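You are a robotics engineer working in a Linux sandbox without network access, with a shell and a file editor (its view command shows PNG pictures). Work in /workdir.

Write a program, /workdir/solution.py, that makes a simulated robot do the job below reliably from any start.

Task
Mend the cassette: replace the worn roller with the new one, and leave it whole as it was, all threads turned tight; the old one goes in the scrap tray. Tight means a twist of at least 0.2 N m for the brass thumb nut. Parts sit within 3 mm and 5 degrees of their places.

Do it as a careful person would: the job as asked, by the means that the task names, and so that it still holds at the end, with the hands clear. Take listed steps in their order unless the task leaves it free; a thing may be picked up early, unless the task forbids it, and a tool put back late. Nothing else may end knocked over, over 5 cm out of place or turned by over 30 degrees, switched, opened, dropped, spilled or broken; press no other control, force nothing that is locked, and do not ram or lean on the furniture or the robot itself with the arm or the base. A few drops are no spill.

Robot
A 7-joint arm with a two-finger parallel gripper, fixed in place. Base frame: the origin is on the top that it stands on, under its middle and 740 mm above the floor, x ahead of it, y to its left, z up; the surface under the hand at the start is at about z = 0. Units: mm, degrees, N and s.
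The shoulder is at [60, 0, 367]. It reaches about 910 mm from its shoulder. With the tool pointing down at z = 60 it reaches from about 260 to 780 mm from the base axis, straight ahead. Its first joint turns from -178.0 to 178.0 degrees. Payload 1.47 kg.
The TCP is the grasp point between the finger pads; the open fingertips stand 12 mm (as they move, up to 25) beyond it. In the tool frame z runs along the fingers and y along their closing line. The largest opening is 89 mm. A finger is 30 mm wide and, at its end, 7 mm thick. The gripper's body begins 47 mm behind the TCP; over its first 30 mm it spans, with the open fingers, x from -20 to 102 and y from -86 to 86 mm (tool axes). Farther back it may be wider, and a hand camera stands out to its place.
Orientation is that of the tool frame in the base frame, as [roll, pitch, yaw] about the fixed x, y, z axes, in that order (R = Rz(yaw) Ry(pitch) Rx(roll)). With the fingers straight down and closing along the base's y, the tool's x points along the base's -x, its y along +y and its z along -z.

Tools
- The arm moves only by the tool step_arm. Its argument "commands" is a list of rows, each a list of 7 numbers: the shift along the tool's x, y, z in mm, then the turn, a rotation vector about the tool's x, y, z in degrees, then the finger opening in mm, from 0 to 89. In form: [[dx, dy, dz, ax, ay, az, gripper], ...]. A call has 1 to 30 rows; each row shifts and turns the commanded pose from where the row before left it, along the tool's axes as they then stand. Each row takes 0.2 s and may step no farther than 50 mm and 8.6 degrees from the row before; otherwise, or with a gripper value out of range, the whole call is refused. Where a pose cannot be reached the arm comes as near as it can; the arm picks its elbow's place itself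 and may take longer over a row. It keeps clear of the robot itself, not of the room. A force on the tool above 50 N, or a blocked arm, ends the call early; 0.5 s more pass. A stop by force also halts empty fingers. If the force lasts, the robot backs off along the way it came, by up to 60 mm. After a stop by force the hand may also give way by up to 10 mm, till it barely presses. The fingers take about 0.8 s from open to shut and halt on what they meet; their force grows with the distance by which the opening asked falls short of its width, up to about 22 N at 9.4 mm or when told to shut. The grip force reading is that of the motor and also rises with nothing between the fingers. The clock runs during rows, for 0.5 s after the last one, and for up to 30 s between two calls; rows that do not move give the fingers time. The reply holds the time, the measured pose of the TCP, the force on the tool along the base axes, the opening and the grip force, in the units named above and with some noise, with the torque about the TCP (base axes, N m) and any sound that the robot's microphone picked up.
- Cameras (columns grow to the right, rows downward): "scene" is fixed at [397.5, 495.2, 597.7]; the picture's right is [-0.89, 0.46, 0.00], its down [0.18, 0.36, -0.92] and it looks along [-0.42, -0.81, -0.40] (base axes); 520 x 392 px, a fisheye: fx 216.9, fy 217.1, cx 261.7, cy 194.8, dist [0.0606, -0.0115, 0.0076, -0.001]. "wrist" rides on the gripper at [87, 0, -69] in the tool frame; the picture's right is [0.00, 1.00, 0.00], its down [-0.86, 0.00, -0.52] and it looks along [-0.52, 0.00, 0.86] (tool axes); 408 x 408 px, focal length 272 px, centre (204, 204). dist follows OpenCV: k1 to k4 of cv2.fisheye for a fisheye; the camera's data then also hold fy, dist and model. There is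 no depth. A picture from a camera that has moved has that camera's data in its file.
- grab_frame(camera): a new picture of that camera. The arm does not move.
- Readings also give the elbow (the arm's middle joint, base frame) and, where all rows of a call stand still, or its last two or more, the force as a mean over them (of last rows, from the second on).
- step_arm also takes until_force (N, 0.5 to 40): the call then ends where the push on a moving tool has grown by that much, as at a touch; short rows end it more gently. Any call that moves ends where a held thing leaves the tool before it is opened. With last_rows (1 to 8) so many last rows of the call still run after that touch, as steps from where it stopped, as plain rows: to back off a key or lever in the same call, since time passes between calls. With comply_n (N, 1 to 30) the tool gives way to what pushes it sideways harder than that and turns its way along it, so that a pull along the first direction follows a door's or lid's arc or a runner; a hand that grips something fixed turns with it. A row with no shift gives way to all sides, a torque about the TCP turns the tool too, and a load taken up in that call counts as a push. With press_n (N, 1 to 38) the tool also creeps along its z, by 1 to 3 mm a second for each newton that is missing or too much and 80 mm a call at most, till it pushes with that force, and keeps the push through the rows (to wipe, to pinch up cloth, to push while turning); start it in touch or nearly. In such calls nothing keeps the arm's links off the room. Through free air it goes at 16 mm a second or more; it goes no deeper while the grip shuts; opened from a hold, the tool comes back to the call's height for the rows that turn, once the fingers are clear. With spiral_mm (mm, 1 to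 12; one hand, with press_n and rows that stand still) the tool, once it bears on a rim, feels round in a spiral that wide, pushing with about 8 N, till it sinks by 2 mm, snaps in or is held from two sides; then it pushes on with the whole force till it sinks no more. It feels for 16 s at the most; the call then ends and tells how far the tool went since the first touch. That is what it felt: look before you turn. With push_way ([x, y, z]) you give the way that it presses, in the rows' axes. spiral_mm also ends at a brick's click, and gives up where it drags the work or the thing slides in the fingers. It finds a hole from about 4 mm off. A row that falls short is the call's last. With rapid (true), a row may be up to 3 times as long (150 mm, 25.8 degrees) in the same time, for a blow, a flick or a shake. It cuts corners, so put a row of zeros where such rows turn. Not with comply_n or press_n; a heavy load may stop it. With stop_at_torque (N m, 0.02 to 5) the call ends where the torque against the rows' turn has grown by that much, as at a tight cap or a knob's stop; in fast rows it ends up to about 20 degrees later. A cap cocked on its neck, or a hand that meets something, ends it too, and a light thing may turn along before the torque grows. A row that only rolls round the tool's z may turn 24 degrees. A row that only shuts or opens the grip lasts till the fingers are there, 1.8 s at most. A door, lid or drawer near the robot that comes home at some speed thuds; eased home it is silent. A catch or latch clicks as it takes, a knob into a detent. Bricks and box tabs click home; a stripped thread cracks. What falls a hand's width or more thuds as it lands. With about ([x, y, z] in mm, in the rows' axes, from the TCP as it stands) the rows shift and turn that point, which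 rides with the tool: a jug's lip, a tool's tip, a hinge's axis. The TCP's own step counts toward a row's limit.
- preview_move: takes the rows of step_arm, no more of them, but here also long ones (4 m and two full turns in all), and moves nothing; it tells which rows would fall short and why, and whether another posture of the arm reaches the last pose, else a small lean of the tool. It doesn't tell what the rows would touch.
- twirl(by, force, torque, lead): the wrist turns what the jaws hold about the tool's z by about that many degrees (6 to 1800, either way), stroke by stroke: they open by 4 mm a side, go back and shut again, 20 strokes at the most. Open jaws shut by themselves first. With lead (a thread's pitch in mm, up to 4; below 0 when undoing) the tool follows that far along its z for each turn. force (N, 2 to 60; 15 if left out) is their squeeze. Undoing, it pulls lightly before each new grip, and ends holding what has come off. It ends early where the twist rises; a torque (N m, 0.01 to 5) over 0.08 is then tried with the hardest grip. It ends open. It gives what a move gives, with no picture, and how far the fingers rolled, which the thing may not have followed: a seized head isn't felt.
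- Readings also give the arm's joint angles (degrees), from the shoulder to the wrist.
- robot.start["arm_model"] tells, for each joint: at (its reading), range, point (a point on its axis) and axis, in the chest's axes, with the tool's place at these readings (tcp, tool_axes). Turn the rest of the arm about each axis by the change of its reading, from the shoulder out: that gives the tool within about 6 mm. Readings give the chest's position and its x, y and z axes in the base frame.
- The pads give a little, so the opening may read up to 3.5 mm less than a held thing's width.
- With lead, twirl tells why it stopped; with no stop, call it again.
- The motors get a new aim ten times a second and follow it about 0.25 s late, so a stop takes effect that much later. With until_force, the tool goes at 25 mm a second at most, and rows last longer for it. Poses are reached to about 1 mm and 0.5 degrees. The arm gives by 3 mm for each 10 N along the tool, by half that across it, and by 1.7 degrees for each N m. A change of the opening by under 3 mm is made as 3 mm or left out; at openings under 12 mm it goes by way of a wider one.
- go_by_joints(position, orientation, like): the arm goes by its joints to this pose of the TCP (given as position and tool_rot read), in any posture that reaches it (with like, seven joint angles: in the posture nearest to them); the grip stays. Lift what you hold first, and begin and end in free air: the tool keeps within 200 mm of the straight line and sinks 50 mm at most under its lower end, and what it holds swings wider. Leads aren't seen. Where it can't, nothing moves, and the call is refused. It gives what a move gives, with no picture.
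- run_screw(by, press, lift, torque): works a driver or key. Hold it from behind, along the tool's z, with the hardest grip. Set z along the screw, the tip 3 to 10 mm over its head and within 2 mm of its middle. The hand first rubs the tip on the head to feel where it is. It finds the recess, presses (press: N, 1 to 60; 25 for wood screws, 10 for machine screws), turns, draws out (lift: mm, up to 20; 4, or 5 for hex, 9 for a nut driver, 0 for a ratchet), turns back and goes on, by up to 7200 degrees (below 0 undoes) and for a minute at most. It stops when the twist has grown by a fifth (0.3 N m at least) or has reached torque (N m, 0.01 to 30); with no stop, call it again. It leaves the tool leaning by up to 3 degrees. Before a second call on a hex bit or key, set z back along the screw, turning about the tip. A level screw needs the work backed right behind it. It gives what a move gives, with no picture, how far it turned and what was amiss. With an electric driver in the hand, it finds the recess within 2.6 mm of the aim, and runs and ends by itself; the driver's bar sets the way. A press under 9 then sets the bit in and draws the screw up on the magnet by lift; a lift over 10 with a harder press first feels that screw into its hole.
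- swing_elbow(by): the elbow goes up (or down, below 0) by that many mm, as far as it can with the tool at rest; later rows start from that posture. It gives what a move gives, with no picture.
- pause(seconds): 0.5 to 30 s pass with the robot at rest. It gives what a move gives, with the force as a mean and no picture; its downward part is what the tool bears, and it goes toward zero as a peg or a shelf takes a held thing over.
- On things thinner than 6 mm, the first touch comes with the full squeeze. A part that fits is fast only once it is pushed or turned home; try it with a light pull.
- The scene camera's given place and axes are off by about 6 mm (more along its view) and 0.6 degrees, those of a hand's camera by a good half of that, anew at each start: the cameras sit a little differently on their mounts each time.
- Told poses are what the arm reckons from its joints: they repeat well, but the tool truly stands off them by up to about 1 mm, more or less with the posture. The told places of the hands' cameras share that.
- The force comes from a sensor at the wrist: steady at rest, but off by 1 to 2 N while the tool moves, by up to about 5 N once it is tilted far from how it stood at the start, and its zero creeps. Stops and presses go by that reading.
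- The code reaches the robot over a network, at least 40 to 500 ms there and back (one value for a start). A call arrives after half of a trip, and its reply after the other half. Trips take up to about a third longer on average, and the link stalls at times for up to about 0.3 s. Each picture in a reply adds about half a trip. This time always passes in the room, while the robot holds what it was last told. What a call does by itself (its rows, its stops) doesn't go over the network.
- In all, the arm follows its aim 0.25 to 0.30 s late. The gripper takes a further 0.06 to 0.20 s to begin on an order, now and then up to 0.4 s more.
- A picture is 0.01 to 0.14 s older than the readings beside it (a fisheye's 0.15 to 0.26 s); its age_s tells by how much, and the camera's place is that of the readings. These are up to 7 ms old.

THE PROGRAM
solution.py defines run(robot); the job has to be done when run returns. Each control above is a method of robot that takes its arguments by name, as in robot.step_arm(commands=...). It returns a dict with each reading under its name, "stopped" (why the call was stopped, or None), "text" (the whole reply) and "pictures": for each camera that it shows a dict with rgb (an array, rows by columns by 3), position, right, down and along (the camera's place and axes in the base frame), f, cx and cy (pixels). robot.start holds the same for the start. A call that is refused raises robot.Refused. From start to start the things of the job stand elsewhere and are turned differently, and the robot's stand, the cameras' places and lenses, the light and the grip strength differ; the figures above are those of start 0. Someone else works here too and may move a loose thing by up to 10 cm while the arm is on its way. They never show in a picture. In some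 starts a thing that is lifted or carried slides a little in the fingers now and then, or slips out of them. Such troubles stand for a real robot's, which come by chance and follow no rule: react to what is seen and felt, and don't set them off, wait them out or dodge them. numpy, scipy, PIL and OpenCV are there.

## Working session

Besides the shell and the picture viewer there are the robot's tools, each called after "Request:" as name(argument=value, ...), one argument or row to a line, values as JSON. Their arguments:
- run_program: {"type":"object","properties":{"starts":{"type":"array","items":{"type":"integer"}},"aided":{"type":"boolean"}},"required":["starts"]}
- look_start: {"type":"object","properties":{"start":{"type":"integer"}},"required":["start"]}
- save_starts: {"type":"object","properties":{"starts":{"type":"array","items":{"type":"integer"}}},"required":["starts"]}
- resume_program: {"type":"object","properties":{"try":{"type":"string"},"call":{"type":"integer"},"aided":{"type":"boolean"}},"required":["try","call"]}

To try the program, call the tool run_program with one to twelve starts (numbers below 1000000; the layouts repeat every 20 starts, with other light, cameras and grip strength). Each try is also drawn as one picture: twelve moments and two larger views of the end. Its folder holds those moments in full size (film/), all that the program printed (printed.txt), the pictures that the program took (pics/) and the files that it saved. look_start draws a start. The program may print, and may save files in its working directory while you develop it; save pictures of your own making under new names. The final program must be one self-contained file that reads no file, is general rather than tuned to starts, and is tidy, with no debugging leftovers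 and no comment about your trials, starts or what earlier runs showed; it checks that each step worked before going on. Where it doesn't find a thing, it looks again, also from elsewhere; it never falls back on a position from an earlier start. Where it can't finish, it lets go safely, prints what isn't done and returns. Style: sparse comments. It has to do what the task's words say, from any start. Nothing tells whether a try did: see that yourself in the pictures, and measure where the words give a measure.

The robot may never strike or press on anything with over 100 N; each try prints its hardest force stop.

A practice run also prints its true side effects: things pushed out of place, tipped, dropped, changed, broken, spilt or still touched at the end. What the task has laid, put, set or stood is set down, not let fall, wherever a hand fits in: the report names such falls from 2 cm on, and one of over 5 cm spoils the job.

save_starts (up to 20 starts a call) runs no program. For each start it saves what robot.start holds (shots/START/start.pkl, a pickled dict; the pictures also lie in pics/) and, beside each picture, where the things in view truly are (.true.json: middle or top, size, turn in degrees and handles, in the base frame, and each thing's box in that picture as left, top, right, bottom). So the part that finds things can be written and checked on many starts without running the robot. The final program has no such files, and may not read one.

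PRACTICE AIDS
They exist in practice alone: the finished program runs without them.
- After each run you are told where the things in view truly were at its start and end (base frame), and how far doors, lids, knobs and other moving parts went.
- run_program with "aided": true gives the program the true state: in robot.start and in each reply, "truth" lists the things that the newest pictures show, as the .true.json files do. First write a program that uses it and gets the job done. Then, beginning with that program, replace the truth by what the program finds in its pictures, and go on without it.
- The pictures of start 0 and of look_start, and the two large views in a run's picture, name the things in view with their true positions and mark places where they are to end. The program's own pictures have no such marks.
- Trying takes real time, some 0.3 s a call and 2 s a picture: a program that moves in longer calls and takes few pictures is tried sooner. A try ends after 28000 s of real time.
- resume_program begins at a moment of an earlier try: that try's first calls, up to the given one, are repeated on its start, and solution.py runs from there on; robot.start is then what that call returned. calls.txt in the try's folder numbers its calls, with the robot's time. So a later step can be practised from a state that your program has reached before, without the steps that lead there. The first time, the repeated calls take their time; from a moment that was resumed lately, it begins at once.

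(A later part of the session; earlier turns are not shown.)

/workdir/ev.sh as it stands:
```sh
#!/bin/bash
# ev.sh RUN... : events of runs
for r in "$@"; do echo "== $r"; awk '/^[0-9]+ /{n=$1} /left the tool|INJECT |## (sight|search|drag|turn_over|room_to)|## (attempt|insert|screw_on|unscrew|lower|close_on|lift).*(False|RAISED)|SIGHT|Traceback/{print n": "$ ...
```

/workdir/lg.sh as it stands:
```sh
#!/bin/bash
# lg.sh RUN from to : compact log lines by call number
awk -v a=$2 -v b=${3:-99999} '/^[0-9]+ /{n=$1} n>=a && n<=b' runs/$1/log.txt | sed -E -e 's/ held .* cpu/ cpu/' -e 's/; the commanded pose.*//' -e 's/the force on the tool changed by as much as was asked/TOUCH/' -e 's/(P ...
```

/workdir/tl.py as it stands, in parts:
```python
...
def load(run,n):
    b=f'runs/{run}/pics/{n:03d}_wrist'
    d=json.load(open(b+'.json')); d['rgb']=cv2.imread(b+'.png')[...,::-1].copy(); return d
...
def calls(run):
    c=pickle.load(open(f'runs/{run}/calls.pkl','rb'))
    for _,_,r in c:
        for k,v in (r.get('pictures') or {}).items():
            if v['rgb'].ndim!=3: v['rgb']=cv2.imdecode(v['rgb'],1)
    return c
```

```bash
cd /workdir && W=200 ./lg.sh 032_start246 70 90; W=200 ./lg.sh 032_start245 129 160
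```

```text
70 t152 unscrew 2 [360.4, 297.2, 91.5] [180.0, 0.0, -142.4] F [-0.2, -0.2, -0.3] M 0.0 w 37.5 0.0 j [-2, 27, 42, 136, -40, 28, -143] 
71 t153 feel<centre_on<unscrew 1 [360.3, 297.2, 91.3] [180.0, 0.0, -142.4] F [-0.2, -0.1, -0.2] M 0.01 w 37.5 0.1 j [-2, 27, 42, 136, -40, 28, -143] 
72 t158 unscrew 13 [360.3, 297.5, 91.4] [-180.0, 0.2, -70.2] F [-0.8, -0.4, -0.2] M 0.01 w 26.7 23.2 j [58, 19, -12, 138, 11, 22, 106] 
73 t162 unscrew 15 [360.2, 297.5, 94.1] [-179.9, 0.2, -142.0] F [-0.2, -0.03, -0.7] M -0.01 w 26.7 23.2 j [-2, 26, 43, 136, -40, 29, -144] 
74 t164 feel<lift<unscrew 4 [360.1, 297.3, 104.7] [-179.9, 0.2, -142.0] F [-0.2, -0.2, -0.8] M -0.01 w 26.7 22.5 j [-4, 25, 45, 136, -37, 30, -145] 
75 t165 go<rise<lift<unscrew 1 [359.9, 297.3, 109.3] [-179.9, 0.2, -142.1] F [-0.2, -0.2, -0.6] M -0.01 w 26.7 23.0 j [-4, 24, 45, 137, -35, 30, -147] 
  ## lift (thumb nut) -> True cpu 0.0
  ## unscrew (thumb nut) -> True cpu 0.1
76 PIC measure_held
  ## measure_held (thumb nut) -> True cpu 0.0
  ## room_to_lean (thumb nut) -> <[611.5  97.2   0.3] y-20.0> cpu 0.7
77 t173 go<travel<turn_over 30 [597.8, 110.2, 109.8] [-179.9, 0.1, -5.1] F [-0.4, -0.2, -0.7] M 0.01 w 26.7 22.7 j [13, 33, -2, 109, 2, 37, 15] 
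78 t175 go<travel<turn_over 2 [612.1, 97.1, 110.1] [-179.9, 0.1, -19.8] F [-0.2, 0.2, -0.7] M 0.0 w 26.7 23.1 j [14, 35, -5, 106, 5, 38, 26] 
79 PIC measure_held<lower<turn_over
  ## measure_held (thumb nut) -> True cpu 0.0
80 t178 feel<lower<turn_over 14 [612.4, 96.7, 78.3] [-179.9, 0.1, -19.7] F [-0.3, -0.1, -0.1] M 0.01 w 0.0 19.0 j [14, 39, -4, 106, 5, 35, 25] stopped in row 7: the held thing left the tool
81 t179 feel<lower<turn_over 3 [612.5, 96.7, 78.3] [-179.9, 0.1, -19.7] F [-0.24, -0.12, 0.05] M 0.01 w 0.0 19.4 j [14, 39, -4, 106, 5, 35, 25] 
  ## lower (thumb nut) RAISED Dropped()
  ## turn_over (thumb nut) RAISED Dropped()
82 t181 grip<let_go 1 [612.5, 96.7, 78.3] [-179.9, 0.1, -19.7] F [-0.25, -0.14, 0.03] M 0.0 w 38.1 0.1 j [14, 39, -4, 106, 5, 35, 25] 
83 t182 go<rise<let_go 2 [612.2, 96.3, 122.1] [-179.9, 0.1, -19.7] F [0.0, -0.1, -0.3] M 0.0 w 38.1 0.1 j [14, 33, -5, 106, 4, 40, 26] 
  ## attempt (thumb nut) -> False cpu 0.9
84 t184 grip<look_around<find 1 [612.4, 96.3, 122.1] [-179.9, 0.1, -19.7] F [-0.19, -0.09, -0.19] M 0.0 w 88.7 0.1 j [14, 33, -5, 106, 4, 40, 26] 
85 t186 go<travel<look_around<find 2 [610.4, 98.7, 200.6] [-179.8, 0.2, -15.8] F [-0.3, 0.1, -0.2] M 0.0 w 88.7 0.1 j [14, 25, -5, 105, 3, 50, 23] 
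129 t258 go<rise<let_go<turn_over<park 3 [-2.2, 577.1, 120.7] [-180.0, 26.1, 125.1] F [-0.4, -0.1, -1.1] M 0.03 w 38.1 0.1 j [107, 57, -11, 64, -1, 82, -25] 
  ## turn_over (thumb nut) -> True cpu 0.9
  ## attempt (thumb nut) -> False cpu 2.3
130 t260 grip<look_from<find 1 [-2.1, 577.1, 121.9] [-180.0, 26.0, 125.0] F [-0.39, -0.16, -0.68] M 0.03 w 88.7 0.1 j [107, 57, -11, 64, -1, 82, -25] 
131 t261 go<travel<look_from<find 1 [-2.5, 576.9, 159.9] [-179.9, 26.1, 125.1] F [0.1, -0.8, -1.0] M 0.02 w 88.7 0.0 j [106, 54, -11, 63, -2, 86, -25] 
132 t263 go<travel<look_from<find 5 [10.8, 559.7, 160.9] [-179.9, 0.0, 105.0] F [0.1, 0.1, -0.7] M 0.0 w 88.7 0.2 j [104, 29, -11, 105, 7, 45, -15] 
133 PIC look_from<find
  ## spot (thumb nut) -> <[  4.5 568.7   6. ] y0.0> cpu 0.0
134 t266 grip<close_on 1 [11.3, 560.0, 160.6] [-180.0, 0.1, 105.1] F [0.29, 0.06, -0.34] M 0.0 w 39.7 0.0 j [104, 30, -11, 105, 7, 45, -15] 
135 t267 go<travel<close_on 1 [4.7, 569.0, 160.6] [-180.0, 0.1, 105.0] F [0.3, 0.1, -0.8] M -0.01 w 39.7 0.0 j [105, 31, -10, 102, 7, 46, -14] 
136 t268 go<travel<close_on 1 [4.4, 568.9, 121.9] [-180.0, -0.1, 105.1] F [0.2, 0.0, -0.4] M 0.01 w 39.7 0.0 j [104, 35, -9, 103, 8, 41, -15] 
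137 t272 feel<close_on 17 [4.6, 569.3, 38.8] [180.0, -0.2, 105.0] F [0.2, -0.2, -0.1] M 0.01 w 39.7 0.2 j [103, 46, -8, 101, 11, 32, -16] 
138 t274 feel<close_on 6 [4.1, 568.8, 26.6] [180.0, -0.1, 105.1] F [0.1, 0.1, -0.3] M 0.0 w 39.7 0.0 j [103, 47, -7, 101, 11, 31, -16] 
139 t276 grip<close_on 1 [4.2, 568.9, 26.8] [180.0, -0.2, 105.1] F [0.12, 0.02, -0.35] M 0.0 w 0.0 22.8 j [103, 47, -7, 101, 11, 31, -16] 
140 t278 grip<close_on 1 [4.2, 569.0, 26.8] [180.0, -0.2, 105.1] F [0.11, 0.02, -0.37] M 0.0 w 40.0 0.0 j [103, 47, -7, 101, 11, 31, -16] 
141 t279 go<rise<close_on 3 [4.3, 568.6, 121.8] [180.0, -0.2, 105.1] F [0.0, 0.2, -0.3] M 0.01 w 40.0 0.0 j [103, 35, -9, 103, 8, 41, -14] 
  ## close_on (thumb nut) -> False cpu 0.0
142 t281 grip<look_from<find 1 [4.6, 569.2, 121.9] [180.0, -0.2, 105.1] F [0.29, -0.07, -0.34] M 0.0 w 88.3 0.1 j [103, 35, -9, 103, 8, 41, -14] 
143 t282 go<travel<look_from<find 1 [5.2, 567.8, 159.0] [180.0, -0.1, 105.1] F [0.3, -0.4, -0.3] M 0.0 w 88.3 0.1 j [105, 31, -11, 103, 8, 45, -15] 
144 PIC look_from<find
  ## spot (thumb nut) -> <[ -9.6 635.4   6. ] y0.0> cpu 0.0
145 t284 go<travel<look_from<find 2 [-10.1, 636.3, 160.3] [-180.0, 0.0, 105.1] F [0.1, 0.1, -0.1] M 0.0 w 88.3 0.0 j [103, 44, -9, 81, 8, 54, -13] 
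146 PIC look_from<find
  ## spot (thumb nut) -> <[ -9.9 635.8   6. ] y0.0> cpu 0.0
147 t286 grip<close_on 1 [-9.8, 635.5, 160.2] [180.0, -0.2, 105.1] F [0.26, -0.03, -0.37] M 0.0 w 40.0 0.2 j [103, 43, -9, 82, 8, 54, -13] 
148 t288 go<travel<close_on 1 [-10.5, 636.4, 122.7] [180.0, -0.2, 105.1] F [0.1, 0.0, -0.4] M 0.0 w 40.0 0.1 j [102, 47, -8, 82, 8, 50, -13] 
149 t293 feel<close_on 17 [-10.3, 635.8, 38.3] [180.0, -0.1, 105.0] F [0.4, -0.2, -0.2] M 0.01 w 40.0 0.0 j [102, 57, -8, 80, 10, 43, -14] 
150 t295 feel<close_on 6 [-10.0, 636.0, 27.0] [180.0, -0.2, 105.0] F [0.2, -0.3, -0.1] M 0.0 w 40.0 0.0 j [102, 58, -8, 79, 10, 42, -14] 
151 t296 grip<close_on 1 [-10.0, 636.0, 27.1] [180.0, -0.2, 105.0] F [0.19, -0.14, -0.07] M 0.0 w 27.6 27.4 j [102, 58, -8, 79, 10, 42, -14] 
  ## close_on (thumb nut) -> True cpu 0.0
152 t298 go<rise<lift 4 [-9.9, 635.4, 108.8] [180.0, -0.1, 105.0] F [0.1, -0.1, -0.7] M 0.0 w 27.6 27.9 j [102, 48, -8, 82, 8, 49, -13] 
  ## lift (thumb nut) -> True cpu 0.0
  ## free_place (thumb nut) -> <[153.7 368.5   6. ] y90.0> cpu 0.0
153 PIC measure_held<park
  ## measure_held (thumb nut) -> True cpu 0.0
154 t302 go<travel<park 13 [153.2, 368.5, 108.5] [-179.9, -0.2, 119.7] F [-0.2, 0.0, -0.6] M 0.01 w 27.6 27.8 j [86, 10, -9, 147, 5, 21, -48] 
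155 PIC measure_held<lower<park
  ## measure_held (thumb nut) -> True cpu 0.1
156 t306 feel<lower<park 14 [153.5, 369.2, 41.2] [-179.9, -0.1, 119.7] F [0.2, -0.2, -0.5] M 0.0 w 27.6 27.6 j [84, 24, -5, 145, 14, 10, -54] 
157 t309 feel<lower<park 18 [153.5, 369.7, 27.2] [-179.9, -0.1, 119.7] F [0.2, -0.4, 0.3] M 0.02 w 27.6 28.0 j [82, 27, -4, 144, 14, 8, -55] stopped in row 12: TOUCH
158 t310 grip<let_go<lower<park 1 [153.5, 369.7, 27.2] [-179.9, -0.1, 119.7] F [0.18, -0.24, 0.05] M 0.01 w 38.4 0.0 j [82, 27, -4, 144, 14, 8, -55] 
159 t312 go<rise<let_go<lower<park 3 [153.4, 368.2, 122.4] [-179.9, -0.1, 119.7] F [0.5, -0.2, -0.4] M 0.0 w 38.4 0.0 j [88, 8, -12, 147, 4, 24, -47] 
  ## lower (thumb nut) -> True cpu 0.1
  ## attempt (thumb nut) -> True cpu 1.3
160 t313 grip<unscrew 1 [153.5, 368.4, 122.1] [-179.9, -0.1, 119.7] F [0.44, -0.16, -0.43] M 0.0 w 38.4 0.1 j [88, 8, -12, 147, 4, 24, -47] 
```

```bash
cd /workdir && sed -n 80,340p src/a_vision.py; awk 'length>120{print FILENAME": "FNR": "length}' src/[a-d]_*.py; python3 -m pyflakes src/clean.py 2>&1 | head
```

```text
    return cv2.remap(image, pixels[..., 0], pixels[..., 1], cv2.INTER_LINEAR)


# The robot stands on a raised plate that overhangs the table.
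STAND = grid(np.linspace(-142, 142, 15), np.linspace(-222, 222, 23), (70, 100))


class Camera:
    """What is learned about the wrist camera: its colour balance, mount and the fingers' place."""

    def __init__(self, pictures):
        stack = np.array([picture['rgb'] for picture in pictures], np.float32)
        brightest = cv2.GaussianBlur(stack.max(axis=(0, 3)), (0, 0), 1.5)
        dark = brightest < 0.55 * np.median(brightest)
        dark[:len(dark) * 11 // 20] = False
        grey = stack[:, cv2.erode(dark.astype(np.uint8), np.ones((7, 7))) > 0].mean(axis=(0, 1))
        self.gain = grey.mean() / grey
        self.fingers = cv2.dilate(dark.astype(np.uint8), np.ones((13, 13))) > 0
        self.mount = np.eye(4)


class View:
    """One picture with its camera pose, colour classes and the shades that edges are sought in."""

    def __init__(self, picture, camera, in_hand=False):
        self.camera, self.size = camera, picture['rgb'].shape[:2]
        axes = np.column_stack([picture[key] for key in ('right', 'down', 'along')])
        self.told = pose(picture['position'], np.degrees(Rotation.from_matrix(axes).as_rotvec()))
        self.f = picture['f']
        self.centre = np.array([picture['cx'], picture['cy']]) - 0.5
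        rgb = picture['rgb'].astype(np.float32) * camera.gain
        rgb *= 130 / np.percentile(rgb[:240, :, 1], 70)
        r, g, b = cv2.split(cv2.GaussianBlur(rgb, (0, 0), 0.7))
        self.shade = {'warm': r - b, 'red': r - g, 'grey': r - (g + b) / 2, 'light': r}
        green, blue = np.log((g + 4) / (r + 4)), np.log((b + 4) / (g + 4))
        classes = {
            'seen': np.ones(r.shape, bool),
            'mat': (green > 0.2) & (np.abs(blue) < 0.2),
            'yellow': (blue < -0.35) & (green > -0.55) & (green < 0.05),
            'red': (green < -0.6) & (blue > -0.3),
            'black': (np.abs(green) < 0.15) & (np.abs(blue) < 0.2) & (g < 75),
        }
        classes['brass'] = classes['yellow'] | ((blue < -0.05) & (green < 0.1) & (g > 170))
        classes['thing'] = ~classes['mat']
        classes['plain'] = classes['thing'] & ~classes['red']
        clear = classes['seen'] if in_hand else ~camera.fingers & (self.silhouette(STAND) == 0)
        self.mask = {name: (mask & clear).astype(np.float32) for name, mask in classes.items()}

    @property
    def pose(self):
        return self.told @ self.camera.mount

    def project(self, points, mount=None):
        local = apply(inverse(self.pose if mount is None else self.told @ mount), points)
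        return self.centre + self.f * local[..., :2] / np.maximum(local[..., 2:], 1.0)

    def silhouette(self, points):
        image = np.zeros(self.size, np.uint8)
        points = points[apply(inverse(self.pose), points)[:, 2] > 25]
        if len(points):
            cv2.fillConvexPoly(image, cv2.convexHull(self.project(points).round().astype(np.int32)), 1)
        return image

    def without(self, bodies, level=-1000.0):
        """A copy that is blind where these point sets are, as far as they stand above the level."""
        covered = sum((self.silhouette(points[points[:, 2] > level]) for points in bodies), np.zeros(self.size))
        clear = cv2.dilate(covered, np.ones((5, 5))) == 0
        view = copy(self)
        view.mask = {name: mask * clear for name, mask in self.mask.items()}
        return view


class Plan:
    """A square of a level plane, on which the pictures are laid out as seen from above."""

    def __init__(self, frame, half, cell):
        self.frame, self.cell = frame, cell
        self.axis = np.arange(-half, half + cell / 2, cell)
        self.x, self.y = np.meshgrid(self.axis, self.axis)
        self.points = apply(frame, np.dstack([self.x, self.y, 0 * self.x]))

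    def share(self, views, name):
        """The share of the views that show the class at each cell, and how many views see it."""
        hits, seen = np.zeros((2,) + self.x.shape, np.float32)
        for view in views:
            pixels = view.project(self.points)
            offset = self.points - view.pose[:3, 3]
            steep = np.hypot(offset[..., 0], offset[..., 1]) < -2.0 * offset[..., 2]
            hits += sample(view.mask[name], pixels) * steep
            seen += sample(view.mask['seen'], pixels) * steep
        return hits / np.maximum(seen, 0.5), seen

    def peaks(self, image, shape, half, yaws=(0,), count=1, spacing=40.0):
        """The best (score, pose) of a template; shape(x, y) gives its inside and its surround."""
        axis = np.arange(-(half // self.cell), half // self.cell + 1) * self.cell
        x, y = np.meshgrid(axis, axis)
        best, best_yaw = np.full(image.shape, -9.0), np.zeros(image.shape)
        for yaw in yaws:
            c, s = np.cos(np.radians(yaw)), np.sin(np.radians(yaw))
            inside, around = shape(c * x + s * y, c * y - s * x)
            kernel = (inside / inside.sum() - around / around.sum()).astype(np.float32)
            score = cv2.filter2D(image, -1, kernel, borderType=cv2.BORDER_CONSTANT)
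            best_yaw[score > best] = yaw
            best = np.maximum(best, score)
        found = []
        for _ in range(count):
            at = np.unravel_index(best.argmax(), best.shape)
            found.append((best[at], self.frame @ flat(self.x[at], self.y[at], 0, best_yaw[at])))
            best[np.hypot(self.x - self.x[at], self.y - self.y[at]) < spacing] = -9.0
        return found


def box_shape(half_x, half_y, gap, width):
    def shape(x, y):
        outside = np.maximum(np.abs(x) - half_x, np.abs(y) - half_y)
        return outside <= 0, (outside > gap) & (outside <= gap + width)
    return shape


def disc_shape(radius, gap, width):
    def shape(x, y):
        outside = np.hypot(x, y) - radius
        return outside <= 0, (outside > gap) & (outside <= gap + width)
    return shape


def bars_shape(x, y):
    inside, around = box_shape(165, 9, 7, 14)(x, np.abs(y) - BAR_Y)
    return inside, around


def find_edges(view, frame, outline, reach):
    """Seeks the edge across a convex outline: model points, normals, found pixels, contrasts."""
    points, shade, sign = outline
    points = points[apply(inverse(view.pose) @ frame, points)[:, 2] > 25]
    if len(points) < 3:
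        return None
    corners = view.project(apply(frame, points))
    hull = cv2.convexHull(corners.astype(np.float32), returnPoints=False)[:, 0]
    after = np.roll(hull, -1)
    sides = corners[after] - corners[hull]
    lengths = np.linalg.norm(sides, axis=1) + 1e-9
    ends = np.cumsum(lengths)
    stations = np.linspace(0, ends[-1], int(np.clip(ends[-1] / 2.5, 16, 800)), endpoint=False)
    side = np.searchsorted(ends, stations, side='right')
    part = (1 - (ends[side] - stations) / lengths[side])[:, None]
    model = points[hull[side]] * (1 - part) + points[after[side]] * part
    normals = sides[side][:, ::-1] * (1, -1) / lengths[side, None]
    pixels = view.project(apply(frame, model))
    steps = np.arange(-reach - 1.5, reach + 1.6, 0.5)
    lines = pixels[:, None] + normals[:, None] * steps[:, None]
    clear = sample(view.mask['seen'], lines).min(axis=1) > 0.99
    if not clear.any():
        return None
    profiles = sign * sample(view.shade[shade], lines[clear])
    drop = profiles[:, :-4] - profiles[:, 4:]
    steps = steps[2:-2]
    at = (drop * np.exp(-0.3 * (steps / reach) ** 2))[:, 1:-1].argmax(axis=1) + 1
    before, peak, beyond = (drop[np.arange(len(at)), at + k] for k in (-1, 0, 1))
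    shift = steps[at] + 0.25 * np.clip((beyond - before) / np.maximum(2 * peak - before - beyond, 1e-3), -1, 1)
    return model[clear], normals[clear], pixels[clear] + normals[clear] * shift[:, None], peak


def fit_outlines(views, outlines, start, leeway, reaches=(6, 4, 2.5, 2)):
    """Fits a pose to the edges in the views. leeway is the doubt in its own three shifts and
    turns. Gives the pose and, for each outline, the share of its edge that was met."""
    leeway, change = np.asarray(leeway, float), np.zeros(6)

    def moved(by):
        return start @ pose(by[:3] * leeway[:3], by[3:] * leeway[3:])

    def misses(by):
        frame = moved(by)
        return np.concatenate([((view.project(apply(frame, model)) - found) * normals).sum(axis=1)
                               for _, view, (model, normals, found, _) in edges])

    for reach in reaches:
        edges = [(k, view, find_edges(view, moved(change), outline, reach))
                 for view in views for k, outline in enumerate(outlines)]
        edges = [edge for edge in edges if edge[2] is not None]
        if not edges:
            return start, np.zeros(len(outlines))
        contrast = np.concatenate([edge[2][3] for edge in edges])
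        trust = np.clip(contrast / 20, 0, 1) ** 2
        miss = misses(change)
        slopes = np.column_stack([(misses(change + 1e-3 * step) - miss) / 1e-3 for step in np.eye(6)])
        step = np.zeros(6)
        for scale in np.geomspace(reach, reach / 4, 5):
            weights = trust / (1 + ((miss + slopes @ step) / scale) ** 2) ** 2
            step = -np.linalg.solve(slopes.T @ (slopes * weights[:, None]) + np.eye(6),
                                    slopes.T @ (miss * weights) + change)
        change = change + step
    met = (np.abs(misses(change)) < 1.2) & (contrast > 7)
    owner = np.concatenate([np.full(len(edge[2][3]), edge[0]) for edge in edges])
    return moved(change), np.array([met[owner == k].sum() / max((owner == k).sum(), 12)
                                    for k in range(len(outlines))])


def find_hole(view, frame, reach):
    """The middle of a round hole in a yellow face, within reach of the frame, or None."""
    plan = Plan(frame, reach + 9, 0.5)
    pixels = view.project(plan.points)
    warm = sample(view.shade['warm'], pixels) * (sample(view.mask['seen'], pixels) > 0.99)
    soft = cv2.GaussianBlur(warm, (0, 0), 2)
    around = np.min([np.roll(soft, np.round(12 * step[:2]).astype(int), (0, 1)) for step in ring(1, 0, count=12)], axis=0)
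    depth = (around - soft) / (np.maximum(around, 0) + 15)
    depth[np.hypot(plan.x, plan.y) > reach] = 0
    at = np.unravel_index(depth.argmax(), depth.shape)
    if depth[at] < 0.25:
        return None
    middle = np.array([plan.x[at], plan.y[at]])
    basis = np.dstack([np.ones_like(warm), plan.x, plan.y])
    for _ in range(4):
        distance = np.hypot(plan.x - middle[0], plan.y - middle[1])
        rim = (distance > 5) & (distance < 6.5)
        face = basis @ np.linalg.lstsq(basis[rim], warm[rim], rcond=None)[0]
        weight = np.clip(0.8 - warm / np.maximum(face, 5), 0, 0.5) * (distance < 5.5)
        if weight.sum() < 10:
            return None
        middle = np.array([(weight * plan.x).sum(), (weight * plan.y).sum()]) / weight.sum()
    return apply(frame, (*middle, 0))


def find_cassette(views):
    """A rough pose from the two yellow bars, with its score."""
    plan = Plan(flat(0, 0, BAR_TOP - 2), 950, 5.0)
    score, frame = plan.peaks(plan.share(views, 'yellow')[0], bars_shape, 195, np.arange(0, 180, 4))[0]
    plan = Plan(frame, 220, 2.0)
    score, frame = plan.peaks(plan.share(views, 'yellow')[0], bars_shape, 195, np.arange(-3, 3.1, 0.5))[0]
    return score, flat(*frame[:2, 3], 0, yaw_of(frame))


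MARKS = np.array([(x, y, BAR_TOP if x else NUT_TOP) for y in (-BAR_Y, BAR_Y) for x in (-PIN_X, 0, PIN_X)])


def calibrate(views, camera, cassette):
    """Fits the camera's mount and the cassette's pose to the pins and studs seen in the views."""
    guess = np.zeros(10)
    leeway = np.array([4, 4, 4, 0.4, 0.4, 0.4, 30, 30, 0.1, 10])

    def unpack(values):
        return pose(values[:3], values[3:6]), cassette @ flat(*values[6:])

    def misses(values):
        mount, frame = unpack(values)
        return np.concatenate([(view.project(apply(frame, mark), mount) - pixel) / 0.3
                               for view, mark, pixel in sightings] + [values / leeway])

    for reach in (14, 4):
        sightings = []
        for view in views:
            for mark in MARKS:
                hole = find_hole(view, unpack(guess)[1] @ pose(mark), reach)
                if hole is not None:
                    sightings.append((view, mark, view.project(hole)))
        if len(sightings) < 2 * len(views):
            return None
        guess = least_squares(misses, guess, loss='soft_l1').x
        camera.mount = unpack(guess)[0]
    return unpack(guess)[1] if np.median(np.abs(misses(guess)[:-10])) < 2 else None
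src/a_vision.py: 284: 122
src/b_parts.py: 78: 138
src/c_arm.py: 122: 122
src/d_job.py: 551: 124
src/d_job.py: 642: 123
python3.13: No module named pyflakes
```

```bash
cd /workdir && python3 - <<'E'
import pickle,glob,numpy as np
for d in sorted(glob.glob('runs/02[6-9]_*')+glob.glob('runs/03[01]_*')):
    try: C=pickle.load(open(d+'/calls.pkl','rb'))
    except Exception as e: continue
    T=[c[2].get('truth') for c in C if c[2].get('truth')]
    def bars(ts):
        o={}
        for t in ts:
            for x in t:
                if x['name']=='keeper bar' and 'centre' in x and abs(x['centre'][2]-54)<1: o[tuple(np.round(np.array(x['centre'][:2])/20))]=(x['yaw'],x['tilt'])
        return [o[k] for k in sorted(o)]
    print(d[5:],bars(T[:6]),bars(T[-2:]))
E
```

```text
026_start200 [(-135.0, 0), (-135.0, 0)] [(-135.0, 0), (-135.0, 0)]
026_start209 [(-180.0, 0), (-180.0, 0)] [(180.0, 0), (-180.0, 0)]
026_start210 [(0.0, 0), (0.0, 0)] [(0.0, 0), (0.0, 180)]
026_start211 [(0.0, 0), (0.0, 0)] [(0.0, 0), (0.0, 0)]
026_start213 [(0.0, 0), (0.0, 0)] [(0.0, 0), (0.0, 0)]
026_start214 [(0.0, 0), (0.0, 0)] [(0.0, 0), (0.0, 0)]
026_start216 [(-180.0, 0), (-180.0, 0)] [(-180.0, 0), (-180.0, 0)]
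026_start217 [(-45.0, 0), (-45.0, 0)] [(-45.0, 0), (-45.0, 180)]
026_start218 [(0.0, 0), (0.0, 0)] []
026_start219 [(-90.0, 0), (-90.0, 0)] [(-90.0, 0), (-90.0, 0)]
028_start218 [(0.0, 0), (0.0, 0)] []
028_start221 [(-90.0, 0), (-90.0, 0)] [(-90.0, 0), (-90.0, 0)]
028_start222 [(-135.0, 0), (-135.0, 0)] []
028_start223 [(-135.0, 0), (-135.0, 0)] [(-135.0, 0), (-135.0, 0)]
028_start230 [(0.0, 0), (0.0, 0)] []
028_start234 [(0.0, 0), (0.0, 0)] [(0.0, 0), (0.0, 0)]
028_start238 [(0.0, 0), (0.0, 0)] []
028_start239 [(-90.0, 0), (-90.0, 0)] []
029_start218 [(0.0, 0), (0.0, 0)] []
029_start222 [(-135.0, 0), (-135.0, 0)] []
029_start225 [(-90.0, 0), (-90.0, 0)] []
029_start230 [(0.0, 0), (0.0, 0)] []
029_start238 [(0.0, 0), (0.0, 0)] []
029_start239 [(-90.0, 0), (-90.0, 0)] []
030_start226 [(0.0, 0), (0.0, 0)] []
030_start227 [(-90.0, 0), (-90.0, 0)] []
030_start228 [(-90.0, 0), (-90.0, 0)] []
030_start231 [(0.0, 0), (0.0, 0)] []
031_start220 [(-135.0, 0), (-135.0, 0)] [(-135.0, 0), (-135.0, 0)]
031_start224 [(-90.0, 0), (-90.0, 0)] [(-90.0, 180), (-90.0, 0)]
031_start229 [(-180.0, 0), (-180.0, 0)] [(180.0, 0), (180.0, 0)]
031_start232 [(-90.0, 0), (-90.0, 0)] [(-90.0, 0), (-90.0, 0)]
031_start233 [(0.0, 0), (0.0, 0)] [(0.0, 0)]
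031_start235 [(0.0, 0), (0.0, 0)] []
031_start236 [(-180.0, 0), (-180.0, 0)] [(-180.0, 0), (-180.0, 180)]
031_start237 [(-45.0, 0), (-45.0, 0)] [(-45.0, 0), (-45.0, 0)]
```

```bash
cd /workdir && python3 - <<'E'
import pickle,cv2,numpy as np
ims=[]
for r in ('026_start210','026_start217'):
    C=pickle.load(open('runs/%s/calls.pkl'%r,'rb'))
    P=[c[2]['pictures']['wrist'] for c in C if c[0]=='grab_frame']
    ims.append(cv2.resize(cv2.imdecode(P[-1]['rgb'],1)[...,::-1],None,fx=1.8,fy=1.8,interpolation=cv2.INTER_CUBIC))
cv2.imwrite('tmp/m.png',np.hstack(ims))
E
W=150 ./ev.sh 026_start210 026_start217
```

```text
== 026_start210
214:   ## insert (new roller) -> False held (-0.53,14.96,-6.20,0.00)
217: 217 t436 go<travel<park 9 [596.7, 187.5, 125.3] [-180.0, -6.5, 89.9] LEFT
220:   ## attempt (new roller) -> False held (-0.46,14.97,-6.20,0.00)
231:   ## sight (new roller) -> None held (-0.46,14.97,-6.20,0.00)
231: SIGHT 231 new roller truth [([224.0, -133.0, 26.0], -95, 47)] err None
243:   ## sight (new roller) -> None held (-0.46,14.97,-6.20,0.00)
243: SIGHT 243 new roller truth [([224.0, -133.0, 26.0], -95, 47)] err None
253:   ## sight (new roller) -> None held (-0.46,14.97,-6.20,0.00)
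253: SIGHT 253 new roller truth [([224.0, -133.0, 26.0], -95, 47)] err None
263:   ## search (new roller) -> <[587.7 461.7  28. ] y-5.6> held (-0.46,14.97,-6.20,0.00)
290: 290 t545 go<rise<lift<pick_up 4 [367.4, 150.0, 110.1] [180.0, 0.1, -0.4] LEFT
291:   ## lift (keeper bar) RAISED Dropped()
293:   ## attempt (keeper bar) -> False held (-0.42,22.70,0.20,0.00)
303:   ## sight (keeper bar) -> <[366.9 126.    5. ] y179.3> held (-0.42,22.70,0.20,0.00)
303: SIGHT 303 keeper bar truth [([4.0, 204.0, 3.0], 0, 180)] err [1.9, -0.0, 1.0]
311:   ## close_on (keeper bar) -> False held (-0.42,22.70,0.20,0.00)
320:   ## close_on (keeper bar) -> False held (-0.42,22.70,0.20,0.00)
329:   ## drag (keeper bar) -> None held (-0.42,22.70,0.20,0.00)
== 026_start217
156: 156 t296 go<travel<park 9 [398.2, -116.6, 110.0] [-179.8, 0.1, -44.9] LEFT
159:   ## attempt (keeper bar) -> False held (0.24,23.30,0.10,0.00)
169:   ## sight (keeper bar) -> <[416.6 -97.4   4.6] y134.5> held (0.24,23.30,0.10,0.00)
169: SIGHT 169 keeper bar truth [([-2.0, 104.0, 3.0], -180, 180)] err [0.6, -0.4, 0.6]
```

View /workdir/tmp/m.png

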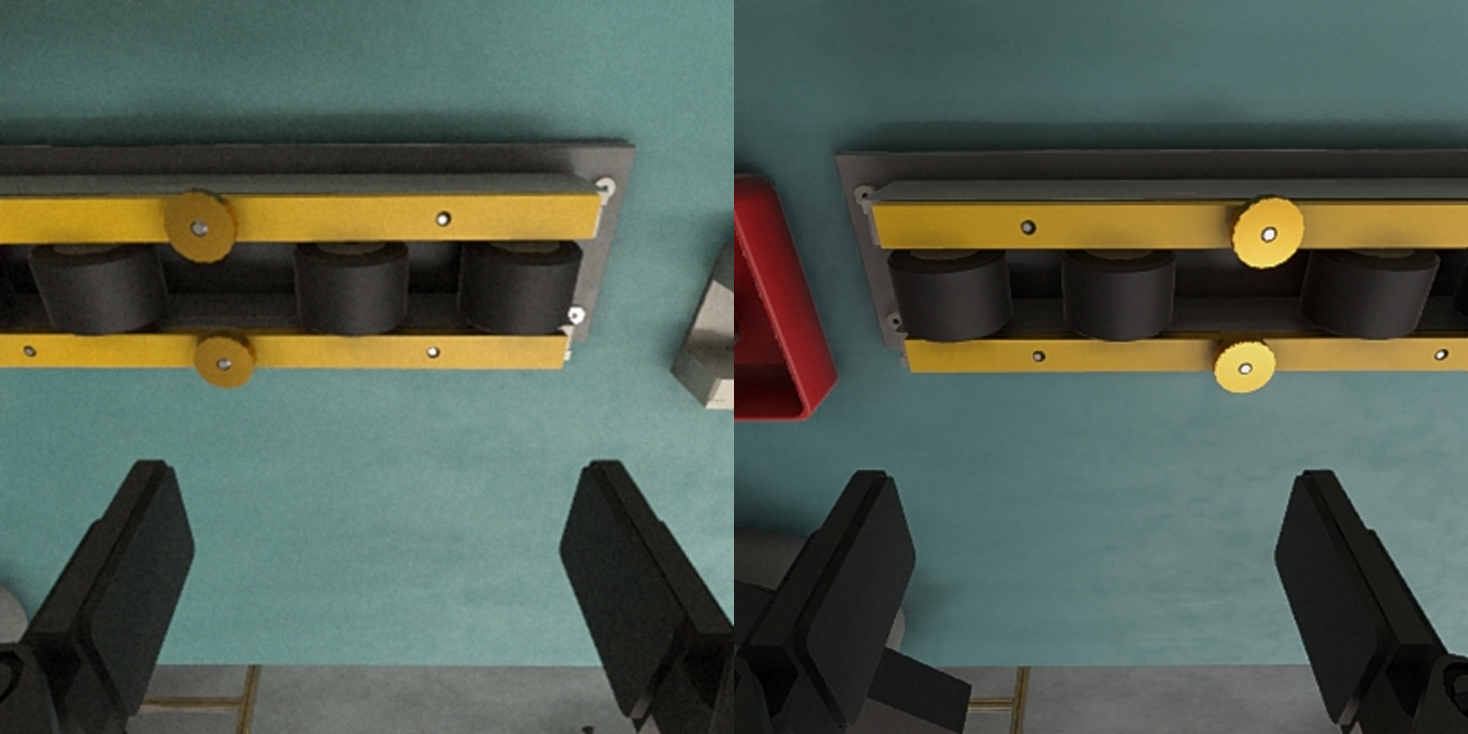

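```bash
cd /workdir && python3 - <<'E'
import pickle,glob,numpy as np,collections
cnt=collections.Counter()
for d in sorted(glob.glob('runs/02[6-9]_*')+glob.glob('runs/03[01]_*')):
    try: C=pickle.load(open(d+'/calls.pkl','rb'))
    except Exception as e: continue
    for c in C:
        for x in c[2].get('truth') or []:
            if x['name']=='keeper bar' and 'centre' in x and x['tilt'] in (0,180) and (x['centre'][2]<6 or abs(x['centre'][2]-54)<2): cnt[(x['centre'][2],x['tilt'],tuple(x.get('size',())))]+=1
print(cnt)
E
W=200 ./lg.sh 026_start210 303 345 | cut -c1-200; ls start0/pics shots | head -30 | tr '\n' ' '
```

```text
Counter({(54.0, 0, (330.0, 18.0, 8.0)): 17111, (4.0, 0, (330.0, 18.0, 8.0)): 10981, (54.0, 180, (330.0, 18.0, 8.0)): 695, (4.0, 180, (330.0, 18.0, 8.0)): 148})
  ## sight (keeper bar) -> <[366.9 126.    5. ] y179.3> cpu 0.7
SIGHT 303 keeper bar truth [([4.0, 204.0, 3.0], 0, 180)] err [1.9, -0.0, 1.0]
304 t562 grip<close_on 1 [366.4, 150.0, 200.6] [179.9, 0.2, 164.2] F [-0.24, -0.52, 0.53] M 0.0 w 22.9 0.0 j [48, -13, -23, 153, -8, 39, -131] 
305 t563 untwist<travel<close_on 0 [366.5, 149.8, 200.7] [179.9, 0.2, 164.2] F [0.2, -0.6, 0.7] M 0.01 w 22.9 0.0 j [26, -12, 0, 153, 0, 38, -138] 
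306 t568 go<travel<close_on 22 [367.2, 126.0, 200.8] [-179.9, 0.0, -0.6] F [0.2, -0.4, 1.0] M 0.0 w 22.9 0.1 j [5, -14, 18, 154, 7, 39, 17] 
307 t570 go<travel<close_on 2 [366.3, 126.5, 123.4] [-179.9, 0.1, -0.5] F [0.0, -0.5, 0.7] M 0.0 w 22.9 0.0 j [3, 0, 19, 157, 0, 21, 23] 
308 t574 feel<close_on 17 [366.7, 125.9, 39.4] [-179.9, 0.0, -0.5] F [0.1, -0.4, 0.5] M 0.0 w 22.9 0.0 j [13, 21, 4, 154, -19, 4, 37] 
309 t576 feel<close_on 6 [366.8, 126.5, 32.6] [-179.9, 0.0, -0.5] F [-0.1, -0.3, 0.8] M 0.0 w 22.9 0.0 j [14, 22, 3, 153, -20, 3, 38] stopped in row 6: TOUCH
310 t576 go<close_on 1 [366.5, 126.4, 33.6] [-179.9, 0.0, -0.5] F [-0.2, -0.2, 0.7] M 0.0 w 22.9 0.0 j [14, 22, 3, 154, -20, 3, 38] 
311 t578 go<rise<close_on 3 [366.5, 126.4, 123.1] [-179.8, -0.1, -0.5] F [-0.1, -0.6, 0.6] M 0.01 w 22.9 0.0 j [1, 0, 21, 157, 0, 21, 23] 
  ## close_on (keeper bar) -> False cpu 0.0
312 t580 grip<look_from<find 1 [366.1, 126.3, 123.0] [-179.9, 0.0, -0.5] F [-0.11, -0.47, 0.39] M 0.0 w 88.3 0.1 j [1, 0, 21, 157, 0, 21, 23] 
313 t581 go<travel<look_from<find 1 [367.4, 126.1, 160.9] [-179.8, -0.1, -0.5] F [-0.1, -0.3, 0.4] M 0.0 w 88.3 0.0 j [2, -7, 21, 156, 5, 30, 18] 
314 PIC look_from<find
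  ## spot (keeper bar) -> <[366.6 126.    5. ] y-0.7> cpu 0.4
315 t583 grip<close_on 1 [367.2, 126.2, 160.6] [-179.9, 0.0, -0.5] F [-0.12, -0.38, 0.5] M 0.01 w 23.2 0.0 j [2, -7, 21, 156, 5, 30, 18] 
316 t584 go<travel<close_on 1 [366.2, 125.9, 122.4] [-179.9, 0.1, -0.5] F [-0.2, -0.5, 0.7] M 0.0 w 23.2 0.0 j [0, 0, 21, 157, 0, 21, 23] 
317 t588 feel<close_on 17 [366.1, 125.3, 39.0] [-179.9, 0.0, -0.5] F [-0.2, -0.9, 0.4] M 0.0 w 23.2 0.0 j [11, 21, 5, 154, -21, 4, 39] 
318 t590 feel<close_on 6 [367.0, 126.0, 33.2] [-179.9, 0.0, -0.5] F [0.0, -0.7, 0.6] M 0.01 w 23.2 0.1 j [13, 22, 3, 153, -22, 3, 39] stopped in row 6: TOUCH
319 t591 go<close_on 1 [366.6, 124.9, 34.1] [-179.9, 0.0, -0.5] F [0.1, -0.2, 0.5] M 0.01 w 23.2 0.0 j [13, 22, 4, 154, -22, 3, 39] 
320 t592 go<rise<close_on 3 [365.6, 125.8, 123.3] [-179.9, 0.0, -0.4] F [-0.2, -0.5, 0.3] M 0.01 w 23.2 0.0 j [-1, 0, 23, 157, 0, 21, 22] 
  ## close_on (keeper bar) -> False cpu 0.0
321 t594 grip<look_from<find 1 [366.4, 126.0, 123.0] [179.8, 0.1, -0.9] F [-0.08, -0.43, 0.52] M 0.0 w 88.3 0.0 j [-1, 0, 23, 157, -1, 22, 24] 
322 t596 go<travel<look_from<find 1 [368.0, 126.1, 160.0] [179.8, 0.2, -0.9] F [-0.2, -0.4, 0.6] M 0.0 w 88.3 0.2 j [0, -7, 23, 156, 5, 30, 19] 
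323 PIC look_from<find
  ## spot (keeper bar) -> <[366.4 125.9   5. ] y-0.7> cpu 0.4
324 t600 grip<drag 1 [366.8, 126.5, 160.9] [179.8, 0.1, -0.9] F [-0.24, -0.49, 0.51] M 0.0 w 0.0 22.7 j [0, -7, 23, 156, 5, 30, 19] 
325 t601 go<travel<drag 1 [366.4, 126.5, 123.1] [179.8, 0.2, -0.4] F [-0.3, -0.4, 0.2] M 0.01 w 0.0 22.9 j [-1, 1, 23, 157, -1, 22, 24] 
326 t605 feel<drag 16 [366.5, 125.9, 42.9] [179.8, 0.2, -0.4] F [-0.1, -0.4, 0.9] M 0.0 w 0.0 22.9 j [9, 20, 7, 154, -24, 6, 41] 
327 t607 feel<drag 9 [366.0, 125.5, 32.6] [179.8, 0.1, -0.4] F [-0.1, -0.6, 0.7] M 0.0 w 0.0 22.2 j [12, 22, 4, 153, -25, 4, 42] stopped in row 7: TOUCH
328 t609 drag 8 [376.7, 135.9, 32.7] [179.8, 0.1, -0.4] F [-0.9, -1.7, 3.9] M -0.01 w 0.0 22.0 j [12, 24, 5, 151, -24, 5, 42] 
329 t611 go<rise<drag 3 [375.9, 136.4, 121.6] [179.8, 0.1, -0.4] F [0.1, -0.1, 0.2] M 0.0 w 0.0 22.3 j [-1, 3, 24, 154, -3, 22, 26] 
  ## drag (keeper bar) -> None cpu 0.4
330 t612 grip<look_from<find 1 [376.3, 136.5, 121.4] [179.8, 0.2, -0.4] F [0.08, -0.4, 0.38] M 0.0 w 88.3 0.0 j [-1, 3, 24, 154, -4, 22, 26] 
331 t614 go<travel<look_from<find 1 [374.6, 135.0, 160.4] [-179.7, -0.2, -0.3] F [-0.2, -0.5, 0.6] M 0.0 w 88.3 0.1 j [0, -5, 24, 154, 5, 30, 19] 
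332 PIC look_from<find
  ## spot (keeper bar) -> <[376.8 135.8   5. ] y-0.3> cpu 0.4
333 t616 grip<close_on 1 [374.6, 134.9, 160.4] [-179.7, -0.1, -0.4] F [-0.06, -0.46, 0.52] M 0.0 w 30.1 0.1 j [0, -5, 24, 154, 5, 30, 19] 
334 t617 go<travel<close_on 1 [376.5, 136.1, 122.8] [-179.7, 0.0, -0.4] F [-0.1, -0.5, 0.5] M 0.01 w 30.1 0.0 j [-1, 3, 24, 154, -2, 22, 25] 
335 t621 feel<close_on 17 [377.3, 135.7, 39.3] [-179.7, -0.1, -0.4] F [0.1, -0.3, 0.5] M 0.0 w 30.1 0.1 j [10, 22, 7, 151, -24, 6, 41] 
336 t623 feel<close_on 6 [377.2, 135.6, 27.5] [179.8, 0.1, -0.3] F [-0.1, -0.4, 0.4] M 0.0 w 30.1 0.0 j [13, 25, 4, 150, -25, 4, 42] 
337 t624 grip<close_on 1 [377.0, 135.5, 27.4] [179.8, 0.1, -0.4] F [-0.21, -0.53, 0.55] M -0.02 w 18.0 27.8 j [13, 25, 4, 150, -25, 4, 42] 
  ## close_on (keeper bar) -> True cpu 0.0
338 t626 go<rise<lift 4 [377.0, 136.0, 109.2] [179.8, 0.1, -0.3] F [0.2, -0.4, -0.6] M 0.0 w 18.0 28.0 j [0, 6, 22, 154, -7, 19, 29] 
  ## lift (keeper bar) -> True cpu 0.0
339 t629 go<travel<insert<seat 10 [362.0, 361.4, 108.5] [-179.8, 0.0, 0.0] F [0.0, -0.5, -0.7] M 0.0 w 18.0 27.2 j [24, 25, 25, 127, -20, 30, 64] 
340 PIC measure_held<insert<seat
  ## measure_held (keeper bar) -> True cpu 0.0
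341 t630 go<insert<seat 1 [361.8, 361.4, 101.0] [-179.8, -0.1, 0.1] F [-0.2, -0.3, -0.8] M 0.01 w 18.0 28.0 j [24, 26, 24, 127, -21, 29, 65] 
342 t635 feel<insert<seat 23 [362.4, 362.2, 77.5] [-179.8, 0.0, 0.1] F [-0.3, -0.9, 0.5] M 0.04 w 18.0 27.5 j [26, 29, 21, 127, -23, 26, 67] stopped in row 23: TOUCH
  ## insert (keeper bar) -> True cpu 0.0
343 t637 grip<let_go<seat 1 [362.4, 362.2, 77.5] [-179.8, 0.0, 0.1] F [-0.22, -0.41, 0.51] M 0.01 w 28.8 0.0 j [26, 29, 21, 127, -23, 26, 67] 
344 t638 go<rise<let_go<seat 2 [362.2, 362.1, 122.4] [-179.8, 0.0, 0.1] F [-0.3, -0.3, 0.4] M 0.0 w 28.8 0.2 j [23, 23, 26, 127, -18, 32, 63] 
  ## attempt (keeper bar) -> True cpu 2.6
345 t640 grip<look_from<find 1 [361.8, 362.1, 122.5] [-179.8, 0.0, 0.1] F [-0.14, -0.34, 0.57] M 0.0 w 88.7 0.0 j [23, 23, 26, 127, -18, 32, 63] 
shots: 0 1 10 100 101 102 103 104 105 106 107 108 109 11 110 111 112 113 114 115 116 117 118 119 12 13 14 15 16 
```

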